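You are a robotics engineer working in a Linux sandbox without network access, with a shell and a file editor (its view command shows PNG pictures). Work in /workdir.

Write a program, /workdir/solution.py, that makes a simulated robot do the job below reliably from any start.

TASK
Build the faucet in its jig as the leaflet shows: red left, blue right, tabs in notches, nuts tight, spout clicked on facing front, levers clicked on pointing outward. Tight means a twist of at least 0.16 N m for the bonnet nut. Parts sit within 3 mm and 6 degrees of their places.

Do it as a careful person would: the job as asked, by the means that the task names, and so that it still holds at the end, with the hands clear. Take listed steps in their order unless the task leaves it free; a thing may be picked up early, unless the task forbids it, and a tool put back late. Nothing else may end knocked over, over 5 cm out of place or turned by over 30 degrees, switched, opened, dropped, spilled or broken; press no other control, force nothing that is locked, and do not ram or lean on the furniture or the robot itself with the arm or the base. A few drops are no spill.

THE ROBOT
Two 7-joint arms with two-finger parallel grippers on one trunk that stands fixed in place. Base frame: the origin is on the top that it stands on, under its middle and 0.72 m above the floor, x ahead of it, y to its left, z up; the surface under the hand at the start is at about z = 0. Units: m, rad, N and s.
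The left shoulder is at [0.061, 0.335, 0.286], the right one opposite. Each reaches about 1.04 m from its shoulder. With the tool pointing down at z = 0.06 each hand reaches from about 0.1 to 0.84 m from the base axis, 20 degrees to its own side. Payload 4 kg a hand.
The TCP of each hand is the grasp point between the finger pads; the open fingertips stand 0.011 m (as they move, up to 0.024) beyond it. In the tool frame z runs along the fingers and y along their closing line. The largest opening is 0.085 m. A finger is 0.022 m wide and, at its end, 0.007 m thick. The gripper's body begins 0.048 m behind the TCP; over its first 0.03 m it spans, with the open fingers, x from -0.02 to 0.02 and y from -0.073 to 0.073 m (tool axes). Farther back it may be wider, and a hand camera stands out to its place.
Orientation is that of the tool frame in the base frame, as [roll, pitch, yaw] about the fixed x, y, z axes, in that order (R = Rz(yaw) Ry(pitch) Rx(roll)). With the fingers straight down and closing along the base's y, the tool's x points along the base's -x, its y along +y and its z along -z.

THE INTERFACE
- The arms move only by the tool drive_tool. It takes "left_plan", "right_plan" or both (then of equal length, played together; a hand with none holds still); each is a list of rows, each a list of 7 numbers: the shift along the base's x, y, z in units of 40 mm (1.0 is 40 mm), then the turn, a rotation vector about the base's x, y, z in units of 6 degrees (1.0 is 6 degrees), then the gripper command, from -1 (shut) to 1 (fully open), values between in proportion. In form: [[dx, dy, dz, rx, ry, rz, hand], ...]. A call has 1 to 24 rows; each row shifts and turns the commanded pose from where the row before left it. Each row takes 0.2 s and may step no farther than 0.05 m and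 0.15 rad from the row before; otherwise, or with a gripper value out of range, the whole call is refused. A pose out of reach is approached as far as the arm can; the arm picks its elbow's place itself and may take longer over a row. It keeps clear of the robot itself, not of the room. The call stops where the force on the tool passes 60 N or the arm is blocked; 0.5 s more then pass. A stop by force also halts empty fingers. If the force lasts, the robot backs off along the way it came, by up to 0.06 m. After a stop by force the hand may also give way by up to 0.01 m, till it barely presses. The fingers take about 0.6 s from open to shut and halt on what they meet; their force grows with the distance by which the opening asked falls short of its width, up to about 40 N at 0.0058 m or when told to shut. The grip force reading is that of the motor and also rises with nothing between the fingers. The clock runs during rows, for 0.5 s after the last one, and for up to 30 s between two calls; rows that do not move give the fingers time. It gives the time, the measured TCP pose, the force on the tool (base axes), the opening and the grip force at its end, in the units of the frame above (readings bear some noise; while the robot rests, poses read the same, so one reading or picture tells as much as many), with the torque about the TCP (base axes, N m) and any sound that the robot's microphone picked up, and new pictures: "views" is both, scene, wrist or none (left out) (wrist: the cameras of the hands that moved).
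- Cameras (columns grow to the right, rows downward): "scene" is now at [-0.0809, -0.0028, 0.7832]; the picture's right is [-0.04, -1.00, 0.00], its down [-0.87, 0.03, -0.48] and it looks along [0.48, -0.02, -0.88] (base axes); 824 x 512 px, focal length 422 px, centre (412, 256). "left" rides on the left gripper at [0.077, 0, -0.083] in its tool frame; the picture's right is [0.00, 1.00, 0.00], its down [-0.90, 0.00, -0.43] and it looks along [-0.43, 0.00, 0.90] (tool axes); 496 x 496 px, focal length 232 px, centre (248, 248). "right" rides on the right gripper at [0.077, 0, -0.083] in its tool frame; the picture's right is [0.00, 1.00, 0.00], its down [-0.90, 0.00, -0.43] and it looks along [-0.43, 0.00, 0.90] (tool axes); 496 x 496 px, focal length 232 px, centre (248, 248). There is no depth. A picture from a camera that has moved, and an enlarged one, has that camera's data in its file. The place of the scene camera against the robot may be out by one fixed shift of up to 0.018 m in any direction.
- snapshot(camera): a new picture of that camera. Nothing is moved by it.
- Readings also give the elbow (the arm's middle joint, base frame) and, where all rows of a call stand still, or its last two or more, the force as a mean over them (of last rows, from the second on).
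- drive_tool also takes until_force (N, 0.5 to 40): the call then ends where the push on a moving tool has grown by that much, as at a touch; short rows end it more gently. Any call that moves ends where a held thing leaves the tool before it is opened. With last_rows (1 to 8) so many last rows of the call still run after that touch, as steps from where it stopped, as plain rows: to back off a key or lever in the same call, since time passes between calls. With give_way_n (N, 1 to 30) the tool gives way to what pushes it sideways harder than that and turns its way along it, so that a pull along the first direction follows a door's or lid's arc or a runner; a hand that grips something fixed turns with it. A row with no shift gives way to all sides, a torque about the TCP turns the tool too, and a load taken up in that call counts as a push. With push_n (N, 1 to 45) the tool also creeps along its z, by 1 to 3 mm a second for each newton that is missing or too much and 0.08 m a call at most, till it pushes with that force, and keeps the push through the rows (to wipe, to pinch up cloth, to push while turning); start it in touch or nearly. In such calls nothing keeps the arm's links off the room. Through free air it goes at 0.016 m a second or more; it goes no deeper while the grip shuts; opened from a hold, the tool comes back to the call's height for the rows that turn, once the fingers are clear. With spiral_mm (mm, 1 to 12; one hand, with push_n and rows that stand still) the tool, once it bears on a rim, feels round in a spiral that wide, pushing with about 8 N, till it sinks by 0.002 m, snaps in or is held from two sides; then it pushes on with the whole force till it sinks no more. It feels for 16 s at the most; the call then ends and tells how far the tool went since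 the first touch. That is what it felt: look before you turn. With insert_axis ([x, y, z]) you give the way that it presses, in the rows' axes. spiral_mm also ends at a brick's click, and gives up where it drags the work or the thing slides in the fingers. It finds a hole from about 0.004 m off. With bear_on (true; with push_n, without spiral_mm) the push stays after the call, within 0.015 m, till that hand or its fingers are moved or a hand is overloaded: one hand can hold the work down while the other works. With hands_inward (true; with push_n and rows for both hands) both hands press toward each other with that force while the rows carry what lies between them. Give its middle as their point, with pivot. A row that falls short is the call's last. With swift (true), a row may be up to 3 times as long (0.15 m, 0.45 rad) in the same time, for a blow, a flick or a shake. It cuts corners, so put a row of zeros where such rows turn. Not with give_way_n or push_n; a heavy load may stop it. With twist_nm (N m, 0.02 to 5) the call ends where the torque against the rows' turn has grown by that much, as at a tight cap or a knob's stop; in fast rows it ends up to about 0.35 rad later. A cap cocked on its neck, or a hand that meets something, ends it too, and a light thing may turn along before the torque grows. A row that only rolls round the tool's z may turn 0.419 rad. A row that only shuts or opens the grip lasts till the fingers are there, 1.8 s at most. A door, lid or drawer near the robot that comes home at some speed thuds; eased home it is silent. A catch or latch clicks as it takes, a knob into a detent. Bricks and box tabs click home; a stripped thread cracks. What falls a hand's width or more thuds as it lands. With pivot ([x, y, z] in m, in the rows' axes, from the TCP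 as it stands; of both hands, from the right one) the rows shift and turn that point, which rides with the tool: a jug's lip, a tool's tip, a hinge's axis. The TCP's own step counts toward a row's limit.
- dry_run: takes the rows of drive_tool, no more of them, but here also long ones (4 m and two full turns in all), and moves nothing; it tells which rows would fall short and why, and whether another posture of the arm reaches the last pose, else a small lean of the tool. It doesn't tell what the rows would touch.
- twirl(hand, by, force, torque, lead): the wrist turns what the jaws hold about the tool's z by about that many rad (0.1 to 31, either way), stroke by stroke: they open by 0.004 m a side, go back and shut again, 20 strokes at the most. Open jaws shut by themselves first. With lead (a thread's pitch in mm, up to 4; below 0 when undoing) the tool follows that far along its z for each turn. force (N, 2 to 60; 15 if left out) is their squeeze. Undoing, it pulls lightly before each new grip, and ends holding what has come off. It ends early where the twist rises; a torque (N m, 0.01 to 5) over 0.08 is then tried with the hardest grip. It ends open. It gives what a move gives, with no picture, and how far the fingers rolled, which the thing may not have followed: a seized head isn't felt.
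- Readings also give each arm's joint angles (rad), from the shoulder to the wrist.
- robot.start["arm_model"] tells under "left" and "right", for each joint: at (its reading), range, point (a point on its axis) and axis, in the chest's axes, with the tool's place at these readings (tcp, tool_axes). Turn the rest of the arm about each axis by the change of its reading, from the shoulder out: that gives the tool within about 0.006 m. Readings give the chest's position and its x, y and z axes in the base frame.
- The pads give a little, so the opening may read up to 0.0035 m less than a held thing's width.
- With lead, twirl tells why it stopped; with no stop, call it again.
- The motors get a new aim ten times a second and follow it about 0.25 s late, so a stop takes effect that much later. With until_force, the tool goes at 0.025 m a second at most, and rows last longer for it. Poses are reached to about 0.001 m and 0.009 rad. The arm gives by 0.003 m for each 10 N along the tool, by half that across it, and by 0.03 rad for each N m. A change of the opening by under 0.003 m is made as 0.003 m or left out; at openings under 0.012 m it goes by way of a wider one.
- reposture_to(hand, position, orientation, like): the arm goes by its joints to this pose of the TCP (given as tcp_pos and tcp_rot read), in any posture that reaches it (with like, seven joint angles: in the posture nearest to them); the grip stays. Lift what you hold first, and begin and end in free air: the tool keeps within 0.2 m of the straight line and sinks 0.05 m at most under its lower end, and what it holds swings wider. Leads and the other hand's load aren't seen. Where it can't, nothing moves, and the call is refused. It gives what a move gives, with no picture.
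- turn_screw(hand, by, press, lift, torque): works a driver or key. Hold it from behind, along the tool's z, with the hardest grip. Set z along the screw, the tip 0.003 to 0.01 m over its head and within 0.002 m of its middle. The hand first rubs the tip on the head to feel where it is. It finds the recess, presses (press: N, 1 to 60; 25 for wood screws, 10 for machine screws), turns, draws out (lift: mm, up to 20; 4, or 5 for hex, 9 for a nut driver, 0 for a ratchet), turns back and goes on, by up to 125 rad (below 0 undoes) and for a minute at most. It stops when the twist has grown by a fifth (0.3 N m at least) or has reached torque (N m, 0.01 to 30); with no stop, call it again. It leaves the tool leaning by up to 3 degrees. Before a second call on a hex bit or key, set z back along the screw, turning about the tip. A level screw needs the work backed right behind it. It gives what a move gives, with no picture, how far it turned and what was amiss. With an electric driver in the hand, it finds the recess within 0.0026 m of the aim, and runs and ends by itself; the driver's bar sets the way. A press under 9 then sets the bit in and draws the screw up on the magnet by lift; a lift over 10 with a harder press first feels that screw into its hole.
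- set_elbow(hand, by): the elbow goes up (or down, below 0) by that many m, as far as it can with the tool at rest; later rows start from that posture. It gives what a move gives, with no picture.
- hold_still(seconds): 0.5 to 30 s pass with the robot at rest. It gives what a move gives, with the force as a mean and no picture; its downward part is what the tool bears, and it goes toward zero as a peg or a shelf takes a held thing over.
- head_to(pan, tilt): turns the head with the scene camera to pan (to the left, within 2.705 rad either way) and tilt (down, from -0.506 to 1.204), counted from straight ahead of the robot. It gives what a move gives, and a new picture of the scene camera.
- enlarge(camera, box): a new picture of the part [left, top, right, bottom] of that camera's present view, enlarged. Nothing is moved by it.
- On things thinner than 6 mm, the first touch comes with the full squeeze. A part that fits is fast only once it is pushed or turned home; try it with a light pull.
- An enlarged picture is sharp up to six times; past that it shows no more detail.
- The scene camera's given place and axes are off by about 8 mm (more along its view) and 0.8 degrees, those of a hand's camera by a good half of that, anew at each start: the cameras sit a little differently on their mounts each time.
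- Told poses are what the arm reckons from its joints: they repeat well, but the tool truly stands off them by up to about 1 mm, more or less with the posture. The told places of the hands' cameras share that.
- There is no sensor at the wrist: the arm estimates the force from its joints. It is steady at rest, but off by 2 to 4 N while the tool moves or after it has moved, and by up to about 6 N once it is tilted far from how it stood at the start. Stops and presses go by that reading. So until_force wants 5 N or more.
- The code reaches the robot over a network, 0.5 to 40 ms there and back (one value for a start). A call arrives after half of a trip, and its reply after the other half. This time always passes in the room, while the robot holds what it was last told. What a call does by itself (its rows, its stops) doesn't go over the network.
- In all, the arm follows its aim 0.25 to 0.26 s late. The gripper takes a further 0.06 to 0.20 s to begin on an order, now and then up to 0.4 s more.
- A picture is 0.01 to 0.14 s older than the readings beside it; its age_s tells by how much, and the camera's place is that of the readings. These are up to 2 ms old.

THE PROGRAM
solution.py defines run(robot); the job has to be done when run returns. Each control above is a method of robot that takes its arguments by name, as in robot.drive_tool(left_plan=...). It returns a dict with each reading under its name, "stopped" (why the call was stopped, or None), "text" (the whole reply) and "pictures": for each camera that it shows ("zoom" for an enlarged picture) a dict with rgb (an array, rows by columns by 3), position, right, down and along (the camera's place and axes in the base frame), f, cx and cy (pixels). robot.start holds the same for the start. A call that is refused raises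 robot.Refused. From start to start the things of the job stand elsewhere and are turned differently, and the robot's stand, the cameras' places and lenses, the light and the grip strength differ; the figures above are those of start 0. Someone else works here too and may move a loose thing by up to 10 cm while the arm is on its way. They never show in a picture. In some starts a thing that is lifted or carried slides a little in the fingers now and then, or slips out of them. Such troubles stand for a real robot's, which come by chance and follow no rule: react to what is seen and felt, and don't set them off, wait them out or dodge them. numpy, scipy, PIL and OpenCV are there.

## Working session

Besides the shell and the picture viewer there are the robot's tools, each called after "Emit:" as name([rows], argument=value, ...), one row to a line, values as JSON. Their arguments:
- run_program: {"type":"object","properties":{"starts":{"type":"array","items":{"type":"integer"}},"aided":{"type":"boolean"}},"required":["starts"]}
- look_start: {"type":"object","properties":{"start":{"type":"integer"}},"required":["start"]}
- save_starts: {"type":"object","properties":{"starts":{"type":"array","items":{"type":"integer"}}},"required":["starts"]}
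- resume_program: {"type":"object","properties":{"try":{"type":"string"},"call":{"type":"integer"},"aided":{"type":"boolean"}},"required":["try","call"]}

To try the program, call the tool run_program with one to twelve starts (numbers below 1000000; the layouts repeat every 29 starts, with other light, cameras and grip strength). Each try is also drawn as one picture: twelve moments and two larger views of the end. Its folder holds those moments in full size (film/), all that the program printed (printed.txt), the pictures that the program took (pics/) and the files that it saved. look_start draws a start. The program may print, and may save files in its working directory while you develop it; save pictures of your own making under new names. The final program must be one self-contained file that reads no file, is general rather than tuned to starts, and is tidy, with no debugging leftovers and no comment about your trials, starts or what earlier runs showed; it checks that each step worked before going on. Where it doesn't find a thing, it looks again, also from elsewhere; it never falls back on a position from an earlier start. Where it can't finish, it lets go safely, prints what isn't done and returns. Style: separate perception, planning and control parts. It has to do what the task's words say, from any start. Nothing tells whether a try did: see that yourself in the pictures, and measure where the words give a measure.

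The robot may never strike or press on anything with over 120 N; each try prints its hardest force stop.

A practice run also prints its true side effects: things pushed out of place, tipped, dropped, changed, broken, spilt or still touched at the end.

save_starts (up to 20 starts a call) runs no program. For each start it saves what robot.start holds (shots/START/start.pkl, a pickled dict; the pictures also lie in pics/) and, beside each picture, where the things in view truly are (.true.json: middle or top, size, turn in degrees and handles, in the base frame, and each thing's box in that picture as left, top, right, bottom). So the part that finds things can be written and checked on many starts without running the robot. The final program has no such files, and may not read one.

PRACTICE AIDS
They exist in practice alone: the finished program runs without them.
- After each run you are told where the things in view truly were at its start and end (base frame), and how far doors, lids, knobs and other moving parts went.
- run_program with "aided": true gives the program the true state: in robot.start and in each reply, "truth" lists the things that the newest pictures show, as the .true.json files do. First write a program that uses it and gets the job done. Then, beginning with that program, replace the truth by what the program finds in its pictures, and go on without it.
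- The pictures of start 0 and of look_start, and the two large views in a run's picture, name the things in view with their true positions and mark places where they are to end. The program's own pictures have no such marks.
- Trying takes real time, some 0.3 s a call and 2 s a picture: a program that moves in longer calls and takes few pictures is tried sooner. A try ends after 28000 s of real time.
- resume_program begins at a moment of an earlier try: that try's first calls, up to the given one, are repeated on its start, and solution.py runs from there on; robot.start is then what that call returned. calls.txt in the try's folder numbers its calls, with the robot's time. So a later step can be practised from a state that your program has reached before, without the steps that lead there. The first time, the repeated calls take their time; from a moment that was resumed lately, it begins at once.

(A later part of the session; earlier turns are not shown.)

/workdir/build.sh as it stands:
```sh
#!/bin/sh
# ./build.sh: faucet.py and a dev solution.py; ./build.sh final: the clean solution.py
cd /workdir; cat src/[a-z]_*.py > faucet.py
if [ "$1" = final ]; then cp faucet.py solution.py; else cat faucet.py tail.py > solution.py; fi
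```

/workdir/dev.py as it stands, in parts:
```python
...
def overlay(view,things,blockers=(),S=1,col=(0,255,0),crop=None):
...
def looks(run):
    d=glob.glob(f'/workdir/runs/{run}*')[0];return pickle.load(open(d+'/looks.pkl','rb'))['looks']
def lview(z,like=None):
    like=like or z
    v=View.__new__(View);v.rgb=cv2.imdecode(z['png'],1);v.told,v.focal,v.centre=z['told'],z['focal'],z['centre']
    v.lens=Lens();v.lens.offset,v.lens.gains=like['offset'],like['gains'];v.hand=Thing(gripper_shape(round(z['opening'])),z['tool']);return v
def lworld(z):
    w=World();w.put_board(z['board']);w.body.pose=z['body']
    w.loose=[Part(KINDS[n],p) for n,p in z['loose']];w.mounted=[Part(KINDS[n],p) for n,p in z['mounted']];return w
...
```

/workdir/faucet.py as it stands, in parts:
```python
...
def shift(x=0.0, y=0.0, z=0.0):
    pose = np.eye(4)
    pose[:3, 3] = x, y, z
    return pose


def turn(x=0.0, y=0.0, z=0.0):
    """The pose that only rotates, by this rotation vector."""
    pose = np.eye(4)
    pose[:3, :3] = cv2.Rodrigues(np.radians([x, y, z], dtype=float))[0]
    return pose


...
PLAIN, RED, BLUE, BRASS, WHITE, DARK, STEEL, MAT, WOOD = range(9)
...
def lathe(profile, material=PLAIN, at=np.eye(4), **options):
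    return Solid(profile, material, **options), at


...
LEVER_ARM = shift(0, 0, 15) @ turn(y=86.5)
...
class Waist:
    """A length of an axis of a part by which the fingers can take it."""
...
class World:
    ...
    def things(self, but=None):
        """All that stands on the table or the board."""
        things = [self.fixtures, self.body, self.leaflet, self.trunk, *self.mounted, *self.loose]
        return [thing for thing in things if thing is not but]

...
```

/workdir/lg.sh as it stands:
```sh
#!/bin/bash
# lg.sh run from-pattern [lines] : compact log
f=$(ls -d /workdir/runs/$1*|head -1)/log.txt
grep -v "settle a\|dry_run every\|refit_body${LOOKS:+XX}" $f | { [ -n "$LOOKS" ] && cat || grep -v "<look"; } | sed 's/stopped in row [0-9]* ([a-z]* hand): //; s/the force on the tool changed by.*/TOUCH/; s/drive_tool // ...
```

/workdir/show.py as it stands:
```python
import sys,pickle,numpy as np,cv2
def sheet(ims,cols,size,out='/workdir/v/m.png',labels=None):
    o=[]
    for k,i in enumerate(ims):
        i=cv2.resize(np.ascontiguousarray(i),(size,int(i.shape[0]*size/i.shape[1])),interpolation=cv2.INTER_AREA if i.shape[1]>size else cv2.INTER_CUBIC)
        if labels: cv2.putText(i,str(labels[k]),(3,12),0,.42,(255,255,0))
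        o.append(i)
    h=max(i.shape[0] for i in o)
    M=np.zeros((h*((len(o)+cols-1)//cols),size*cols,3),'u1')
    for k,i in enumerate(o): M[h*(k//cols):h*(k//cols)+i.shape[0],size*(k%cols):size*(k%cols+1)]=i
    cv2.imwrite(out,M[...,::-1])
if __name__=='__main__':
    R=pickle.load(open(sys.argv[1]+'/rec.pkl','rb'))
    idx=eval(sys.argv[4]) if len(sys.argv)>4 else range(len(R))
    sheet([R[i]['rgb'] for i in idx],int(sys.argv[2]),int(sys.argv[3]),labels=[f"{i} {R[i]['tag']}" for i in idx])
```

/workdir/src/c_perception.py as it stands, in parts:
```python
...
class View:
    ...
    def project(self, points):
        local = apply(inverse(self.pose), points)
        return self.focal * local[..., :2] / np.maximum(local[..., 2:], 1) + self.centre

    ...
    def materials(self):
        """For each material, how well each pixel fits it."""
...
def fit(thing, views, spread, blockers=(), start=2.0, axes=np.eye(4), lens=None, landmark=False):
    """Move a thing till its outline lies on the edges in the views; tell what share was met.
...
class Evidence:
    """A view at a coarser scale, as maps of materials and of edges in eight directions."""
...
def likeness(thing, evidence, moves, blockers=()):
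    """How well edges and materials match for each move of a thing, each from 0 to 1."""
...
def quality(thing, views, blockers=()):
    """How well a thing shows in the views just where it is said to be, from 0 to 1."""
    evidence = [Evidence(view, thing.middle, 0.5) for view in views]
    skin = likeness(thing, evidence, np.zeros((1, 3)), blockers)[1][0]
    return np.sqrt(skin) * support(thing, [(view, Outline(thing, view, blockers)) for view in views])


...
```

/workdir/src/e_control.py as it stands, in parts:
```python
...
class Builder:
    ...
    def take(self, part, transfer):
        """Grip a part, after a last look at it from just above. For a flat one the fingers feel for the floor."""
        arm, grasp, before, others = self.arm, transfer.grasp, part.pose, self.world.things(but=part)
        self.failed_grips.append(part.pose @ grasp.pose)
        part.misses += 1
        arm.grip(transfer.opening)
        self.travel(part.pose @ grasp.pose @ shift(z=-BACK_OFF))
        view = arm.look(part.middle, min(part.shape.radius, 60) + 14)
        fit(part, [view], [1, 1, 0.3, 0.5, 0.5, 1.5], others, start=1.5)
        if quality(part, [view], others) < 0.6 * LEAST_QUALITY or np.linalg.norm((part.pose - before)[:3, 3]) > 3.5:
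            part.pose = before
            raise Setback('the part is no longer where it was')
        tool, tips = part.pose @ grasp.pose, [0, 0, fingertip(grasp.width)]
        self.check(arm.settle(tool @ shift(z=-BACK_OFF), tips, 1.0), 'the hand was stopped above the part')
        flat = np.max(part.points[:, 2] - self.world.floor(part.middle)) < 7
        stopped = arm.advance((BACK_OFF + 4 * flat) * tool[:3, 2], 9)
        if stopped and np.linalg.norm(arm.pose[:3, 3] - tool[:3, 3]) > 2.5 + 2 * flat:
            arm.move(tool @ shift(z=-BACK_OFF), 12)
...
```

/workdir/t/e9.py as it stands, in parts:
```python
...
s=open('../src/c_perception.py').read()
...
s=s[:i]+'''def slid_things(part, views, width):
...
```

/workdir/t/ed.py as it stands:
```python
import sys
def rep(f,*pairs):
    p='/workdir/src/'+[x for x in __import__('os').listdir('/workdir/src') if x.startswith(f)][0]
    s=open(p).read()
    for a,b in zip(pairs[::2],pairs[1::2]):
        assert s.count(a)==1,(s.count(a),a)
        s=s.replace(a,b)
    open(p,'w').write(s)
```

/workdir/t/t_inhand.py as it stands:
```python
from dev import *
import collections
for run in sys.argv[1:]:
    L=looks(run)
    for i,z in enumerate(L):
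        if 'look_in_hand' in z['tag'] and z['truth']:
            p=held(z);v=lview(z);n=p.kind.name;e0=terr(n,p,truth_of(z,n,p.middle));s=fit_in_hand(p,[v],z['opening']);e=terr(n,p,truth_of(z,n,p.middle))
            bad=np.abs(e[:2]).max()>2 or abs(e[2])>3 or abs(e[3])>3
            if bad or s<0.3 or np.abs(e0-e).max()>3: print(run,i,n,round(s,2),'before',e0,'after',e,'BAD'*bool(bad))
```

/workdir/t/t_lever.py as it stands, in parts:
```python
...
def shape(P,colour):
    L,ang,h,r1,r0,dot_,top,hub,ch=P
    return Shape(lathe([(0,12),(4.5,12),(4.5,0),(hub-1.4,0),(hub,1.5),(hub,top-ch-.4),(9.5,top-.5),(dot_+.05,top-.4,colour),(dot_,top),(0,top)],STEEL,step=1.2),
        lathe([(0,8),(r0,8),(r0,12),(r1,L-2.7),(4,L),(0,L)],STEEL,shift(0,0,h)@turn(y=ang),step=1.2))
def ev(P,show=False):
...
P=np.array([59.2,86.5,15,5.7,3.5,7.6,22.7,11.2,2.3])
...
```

```bash
cd /workdir; export OPENBLAS_NUM_THREADS=1 PYTHONPATH=$PYTHONPATH:/workdir; sed -i '/^E=ev(P,True)/,$d' t/t_lever.py; cat >> t/t_lever.py <<'E'
def obj(P):
    E=ev(P);ok=E[:,4]<3;r=np.sqrt((E[ok,1:4]**2).mean(0));return 100*E[:,0].mean()-2*r[2]-2*r[0]-2*r[1],E[:,0].mean(),r
best=obj(P);print(best)
for it in range(3):
  for k in (8,5,2,0,1,7,3,4,6):
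    d=[.6,1,.6,.2,.3,.2,.4,.2,.6][k]
    for sg in (1,-1):
        Q=P.copy();Q[k]+=sg*d;o=obj(Q)
        if o[0]>best[0]+.05: best,P=o,Q;break
  print(P,best,flush=True)
E
time python t/t_lever.py
```

```text
27
(np.float64(52.006970125035366), np.float64(0.590411945777144), array([0.84, 0.87, 1.8 ]))
[59.8 85.5 15.6  5.7  3.5  7.8 22.7 11.4  2.3] (np.float64(57.19513745172337), np.float64(0.6245841157758507), array([0.66, 0.8 , 1.17]))
[59.8 85.5 15.6  5.7  3.8  7.8 22.7 11.4  2.9] (np.float64(60.42758965952084), np.float64(0.653214600389528), array([0.62, 0.88, 0.95]))
[59.8 85.5 15.6  5.7  3.8  7.8 22.7 11.4  2.9] (np.float64(60.42758965952084), np.float64(0.653214600389528), array([0.62, 0.88, 0.95]))
real	0m24.744s
user	0m24.554s
sys	0m0.171s
```

```bash
cd /workdir; export OPENBLAS_NUM_THREADS=1 PYTHONPATH=$PYTHONPATH:/workdir; cat > t/e10.py <<'E'
from ed import rep
rep('b','LEVER_ARM = shift(0, 0, 15) @ turn(y=86.5)','LEVER_ARM = shift(0, 0, 15.6) @ turn(y=85.5)',
'''(9.8, 0), (11.2, 1.5), (11.2, 20), (9.5, 22.2),
               (7.65, 22.3, colour), (7.6, 22.7), (0, 22.7)], STEEL, step=1.2),
        lathe([(0, 8), (3.5, 8), (3.5, 12), (5.7, 56.5), (4, 59.2), (0, 59.2)], STEEL, LEVER_ARM, step=1.2))''',
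'''(10, 0), (11.4, 1.5), (11.4, 19.4), (9.5, 22.2),
               (7.85, 22.3, colour), (7.8, 22.7), (0, 22.7)], STEEL, step=1.2),
        lathe([(0, 8), (3.8, 8), (3.8, 12), (5.7, 57.1), (4, 59.8), (0, 59.8)], STEEL, LEVER_ARM, step=1.2))''','Waist(2, 20, 22.6, 5,','Waist(2, 20, 22.8, 5,')
rep('c','start=1.2, axes=tool) - 0.05','start=1.2, axes=tool) - 0.06')
E
cd t; python e10.py; cd ..; ./build.sh; cat t/t_thr.py t/t_exam.py t/t_route2.py; (python t/t_inhand.py 026_start{13,18,26,32,36,8} 023_start{0,22,24,39,48} | grep -v "spout") & python t/t_route2.py 0 24 2>&1 | cut -c1-170 | tail -50; wait
```

```text
from dev import *
import collections
S=collections.defaultdict(list)
for d in sys.argv[1:]:
    L=pickle.load(open(d+'/looks.pkl','rb'))['looks']
    z=L[10];w=lworld(z);V=[lview(x,z) for x in L[:10]]
    for v in V: v.lens=V[0].lens
    S['calib'].append(round(calibrate(w,V[6:],V[:6]),2))
    for i,z in enumerate(L):
        if not z['truth']: continue
        if 'look_in_hand' in z['tag'] and z['held']:
            p=held(z);v=lview(z);sh=fit_in_hand(p,v,z['opening'])
            try: e=terr(p.kind.name,p,truth_of(z,p.kind.name,p.middle))
            except ValueError: continue
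            S['hand '+p.kind.name.split()[-1]].append(round(sh,2))
            if np.linalg.norm(e[:3])>(2.2 if p.kind.name!='spout' else 3.5) or abs(e[3])>2.5 or abs(e[4])>2.5: print(d,i,p.kind.name,round(sh,2),e)
        elif 'take' in z['tag']:
            w=lworld(z);v=lview(z)
            p=min(w.loose,key=lambda p:np.linalg.norm(v.project(p.middle)-np.array(v.rgb.shape[:2])/2)+np.linalg.norm(p.middle-z['tool'][:3,3])/3);o=w.things(but=p)
            try: e=terr(p.kind.name,p,truth_of(z,p.kind.name,p.middle))
            except ValueError: e=np.ones(5)*99
            fit(p,[v],[1,1,.3,.5,.5,1.5],o,start=1.5)
            S[('take ' if np.linalg.norm(e[:3])<4 else 'TAKE-ABSENT ')+p.kind.name.split()[-1]].append(round(quality(p,[v],o),2))
for k in sorted(S): s=sorted(map(float,S[k]));print(k,len(s),s[:6],s[len(s)//2],s[-1])
# scores of examine for present and absent parts, from recorded examine views
from dev import *
import collections
places=leaflet_places(KINDS)
S=collections.defaultdict(list)
for run in sys.argv[1:]:
    L=pickle.load(open(f'runs/{run}/looks.pkl','rb'))['looks'];done=set()
    for i,z in enumerate(L[:-2]):
        if 'examine' in z['tag'] and 'examine' in L[i+1]['tag'] and len(z['filled']) not in done and len(z['filled'])>=int(__import__('os').environ.get('FROM',0)):
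            k=len(z['filled']);done.add(k);w=lworld(z);views=[lview(z),lview(L[i+1])]
            pl=places[k];cand=[p for p in w.loose if p.kind is pl.kind];part=min(cand,key=lambda p:pl.error(w,p.pose)[0])
            refit_body(w,views,but=part)
            def ex(part,place,highest):
                home=place.nearest(w,part.pose)
                spins=(-14,-7,0,7,14) if place.period else around(5,60) if place.finish=='screw' else (0,)
                sh,seen=max((locate(w,part.kind,views,[shift(z=h)@home@turn(z=s) for s in spins],3,np.arange(-1.5,6.1,1.5),w.things(but=part)) for h in np.arange(0,highest,7.5)),key=lambda f:f[0])
                return sh,(np.array(place.error(w,seen.pose)) if seen else None),seen
            t=time.time();a=ex(part,pl,pl.engaged);t=time.time()-t
            out=f'{run[4:]} {pl.name}: {a[0]:.2f} {a[1]} {t:.1f}s'
            if k+1<len(places):
                part.pose=pl.nearest(w,part.pose);w.loose.remove(part);w.mounted.append(part)
                n=places[k+1];b=ex(Part(n.kind,n.poses(w)[0]),n,n.entry);out+=f' | absent {n.name} {b[0]:.2f} {b[1]}'
            print(out,flush=True)
from dev import *
from t_plan import layout
import faucet
n=[0]
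_sw=faucet.shortest_way
def sw(*a):
    r=_sw(*a);n[0]+=1;return r
faucet.shortest_way=sw
for s in map(int,sys.argv[1:]):
    w=layout(s);st=pickle.load(open(f'shots/{s}/start.pkl','rb'));hand='left' if w.body.pose[1,1]<0 else 'right';reach=Reach(st,hand);out=[];t0=time.time()
    class R: start=st
    arm=Arm(R,hand,st);now=reach.state(w.body.pose@shift(z=200)@turn(z=10)@DOWN)
    def go(T,op,what,part=None,ih=None):
        global now
        t=time.time();k=n[0];g=reach.state(T);r=plan_route(w,reach,now,g,op,part,ih)
        if r is None: out.append(f'NOROUTE {what} {now} {g} {time.time()-t:.1f}s')
        elif n[0]>k: out.append(f'detour {what} {len(r)} {time.time()-t:.1f}s')
        if r is not None or 'view' not in what: now=g
    for place in leaflet_places(KINDS):
        c=[p for p in w.loose if p.kind is place.kind]
        if not c: out.append(place.name+' unseen');continue
        part=min(c,key=lambda p:np.linalg.norm(p.middle-(w.body.pose@place.home)[:3,3]));o=''
        for k in range(4):
            V=plan_views(w,reach,arm.mount,part,to_pose(now),part.shape.radius+22)
            if len(V)<2: out.append(f'{place.name} views {len(V)}')
            for T in V: go(T,85,'view '+place.name)
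            tr,m=plan_step(w,reach,part,place)
            if tr is None: o+=' NONE';break
            T=part.pose@tr.grasp.pose;go(T@shift(z=-BACK_OFF),tr.opening,'to '+place.name)
            now=reach.state(shift(z=LIFT)@T);G=tr.goal@tr.grasp.pose
            go(shift(z=place.entry+12 if m else 25)@G,tr.grasp.width,'carry '+place.name,part,inverse(tr.grasp.pose))
            now=reach.state(G@shift(z=-BACK_OFF))
            if not m or tr.cost>6 or k: o+=f" {'M' if m else 'S'}{tr.cost:.0f}"
            part.pose=tr.goal;part.staged=True
            if m: break
        part.pose=w.body.pose@place.home;sc=joined(part,w.body)
        for T in plan_views(w,reach,arm.mount,sc,to_pose(now),sc.shape.radius+4): go(T,85,'view ex '+place.name)
        w.loose.remove(part);w.mounted.append(part)
        if o: out.append(place.name+o)
    print(s,round(time.time()-t0),'; '.join(out),flush=True)
026_start18 52 collar 0.83 before [-2.16  1.05  0.34 -5.77  0.  ] after [-0.69 -0.13  0.32 -1.87  0.  ] 
026_start26 29 ring 0.75 before [ 0.58 -1.48  0.11 -4.88  0.  ] after [ 0.28 -1.23  0.03 -0.13  0.  ] 
026_start36 98 red lever 0.55 before [ 1.01 -0.66  1.   -4.53  0.91] after [ 0.1   0.02  1.15 -3.44  0.88] BAD
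023_start0 35 blue cartridge 0.68 before [ 0.66 -0.67  2.34  0.09  0.  ] after [-1.02 -0.84 -1.71  0.88  0.  ] 
023_start39 70 bell 0.78 before [-0.27  0.48  1.2  -4.84  0.  ] after [ 0.38 -0.35  0.58 -0.23  0.  ] 
0 76 right cartridge S25 S7 M1; detour to left nut 2 0.2s; detour carry right nut 2 0.3s; right nut S7 M1
24 75 left cartridge S16 S7 M0; right cartridge S8 M0; left nut S5 M1; detour to right nut 2 0.1s; collar S5 M4
```

```bash
cd /workdir; export OPENBLAS_NUM_THREADS=1 PYTHONPATH=$PYTHONPATH:/workdir; sed -i 's/fit_in_hand(p,v,/fit_in_hand(p,[v],/' t/t_thr.py; (python t/t_thr.py runs/026_start{13,26,32,36,8} > t/o1 2>&1 &) ; python t/t_exam.py 026_start26 2>&1 | grep -v "^ \|Traceback" | cut -c1-150; python t/t_exam.py 026_start8 2>&1 | grep -v "^ \|Traceback"| cut -c1-150; cat t/o1
```

```text
start26 left cartridge: 0.70 [0.96 0.38 1.93 1.88] 1.2s | absent right cartridge 0.13 [ 0.97  3.6   2.22 -0.  ]
start26 right cartridge: 0.65 [0.64 0.68 0.17 1.88] 1.3s | absent left ring 0.16 [ 0.93 -3.01  0.15  0.  ]
start26 left ring: 0.75 [1.25 0.06 0.17 0.  ] 0.3s | absent right ring 0.16 [ 0.29 -0.54  9.78  0.  ]
start26 right ring: 0.65 [0.34 0.9  0.16 0.  ] 0.3s | absent left nut 0.12 [2.44 2.3  3.02 0.  ]
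start26 left nut: 0.55 [0.11 0.07 0.17 0.  ] 0.8s | absent right nut 0.11 [ 2.54 -0.94 14.99  0.  ]
start26 right nut: 0.57 [0.31 0.16 0.17 0.  ] 0.8s | absent collar 0.18 [1.72 7.01 8.73 0.  ]
start26 collar: 0.55 [0.7  0.22 0.18 0.  ] 0.2s | absent left bell 0.10 [ 5.79 -2.27  0.18  0.  ]
start26 left bell: 0.63 [ 0.67 -0.27  0.19  0.  ] 0.2s | absent right bell 0.09 [ 2.22 47.5   0.19  0.  ]
start26 right bell: 0.54 [ 1.05 -0.    0.5   0.  ] 0.2s | absent lift rod 0.16 [ 2.82 25.81  0.2   0.  ]
start26 lift rod: 0.71 [1.44 0.33 3.33 0.  ] 0.1s | absent spout 0.16 [ 0.54  8.39  5.61 -9.38]
start26 spout: 0.49 [ 0.25 -0.08  0.18  0.57] 0.4s | absent left lever 0.08 [ 2.44 -5.7   6.88  4.9 ]
start26 left lever: 0.62 [ 0.84  1.34  7.15 -0.07] 0.4s | absent right lever 0.03 [  3.1    1.74   0.21 -11.59]
start26 right lever: 0.68 [ 0.23 -0.3   0.21  0.14] 0.4s
IndexError: list index out of range
start8 left cartridge: 0.72 [ 0.95  0.93  0.05 -0.07] 1.3s | absent right cartridge 0.12 [ 1.07 11.42  2.1   2.52]
start8 right cartridge: 0.59 [0.2  0.36 0.08 0.71] 1.2s | absent left ring 0.17 [0.94 0.42 0.07 0.  ]
start8 left ring: 0.71 [ 1.14 -0.39  0.08  0.  ] 0.3s | absent right ring 0.14 [ 0.63 -1.42  0.08  0.  ]
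start8 right ring: 0.51 [0.89 0.05 0.1  0.  ] 0.3s | absent left nut 0.12 [ 1.53 11.26  0.1   0.  ]
start8 left nut: 0.52 [0.26 0.07 0.12 0.  ] 0.8s | absent right nut 0.08 [ 4.16 32.25  0.13  0.  ]
start8 right nut: 0.54 [ 0.32 -0.05  0.12  0.  ] 0.8s | absent collar 0.15 [0.64 5.65 0.13 0.  ]
start8 collar: 0.48 [0.84 0.05 0.14 0.  ] 0.1s | absent left bell 0.14 [ 0.33 34.68  2.27  0.  ]
start8 left bell: 0.07 [ 5.28 -4.52  0.14  0.  ] 0.2s | absent right bell 0.08 [ 4.45 -2.74  3.2   0.  ]
start8 right bell: 0.59 [1.33 0.49 0.17 0.  ] 0.2s | absent lift rod 0.11 [ 2.85 19.79  0.16  0.  ]
start8 lift rod: 0.73 [ 1.56 -0.29  2.94  0.  ] 0.1s | absent spout 0.11 [ 2.88 12.48  0.17  7.39]
start8 spout: 0.48 [ 0.84 -0.31  0.17  1.18] 0.4s | absent left lever 0.12 [  3.28  -7.29   5.32 -12.83]
start8 left lever: 0.61 [0.48 1.28 7.5  3.13] 0.4s | absent right lever 0.06 [4.06 0.13 0.19 1.74]
start8 right lever: 0.57 [ 0.92 -0.4   0.23  0.07] 0.5s
IndexError: list index out of range
runs/026_start13 77 spout 0.17 [ 2.09  0.54 25.68 -0.73 -1.  ]
runs/026_start32 92 red lever 0.6 [ 0.59 -1.03  1.65 -2.99 -1.41]
runs/026_start36 98 red lever 0.55 [ 0.1   0.02  1.15 -3.44  0.88]
TAKE-ABSENT bell 1 [0.01] 0.01 0.01
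calib 5 [0.59, 0.6, 0.62, 0.64, 0.67] 0.62 0.67
hand bell 11 [0.69, 0.72, 0.73, 0.76, 0.76, 0.78] 0.78 0.83
hand cartridge 10 [0.71, 0.73, 0.74, 0.75, 0.76, 0.79] 0.79 0.8
hand collar 6 [0.78, 0.84, 0.87, 0.88, 0.89, 0.89] 0.88 0.89
hand lever 14 [0.37, 0.54, 0.55, 0.57, 0.6, 0.6] 0.67 0.72
hand nut 12 [0.72, 0.73, 0.75, 0.76, 0.76, 0.76] 0.78 0.82
hand ring 12 [0.6, 0.66, 0.68, 0.68, 0.68, 0.69] 0.71 0.76
hand rod 5 [0.72, 0.74, 0.79, 0.81, 0.82] 0.79 0.82
hand spout 6 [0.17, 0.34, 0.38, 0.47, 0.48, 0.55] 0.47 0.55
take bell 12 [0.37, 0.43, 0.44, 0.44, 0.5, 0.51] 0.52 0.55
take cartridge 11 [0.14, 0.64, 0.64, 0.67, 0.67, 0.67] 0.67 0.71
take collar 7 [0.65, 0.73, 0.75, 0.78, 0.81, 0.82] 0.78 0.83
take lever 14 [0.4, 0.46, 0.56, 0.56, 0.57, 0.61] 0.62 0.7
take nut 12 [0.6, 0.72, 0.73, 0.73, 0.75, 0.76] 0.76 0.8
take ring 10 [0.79, 0.82, 0.82, 0.84, 0.85, 0.85] 0.85 0.87
take rod 5 [0.63, 0.67, 0.69, 0.69, 0.76] 0.69 0.76
take spout 5 [0.21, 0.24, 0.26, 0.29, 0.37] 0.26 0.37
```

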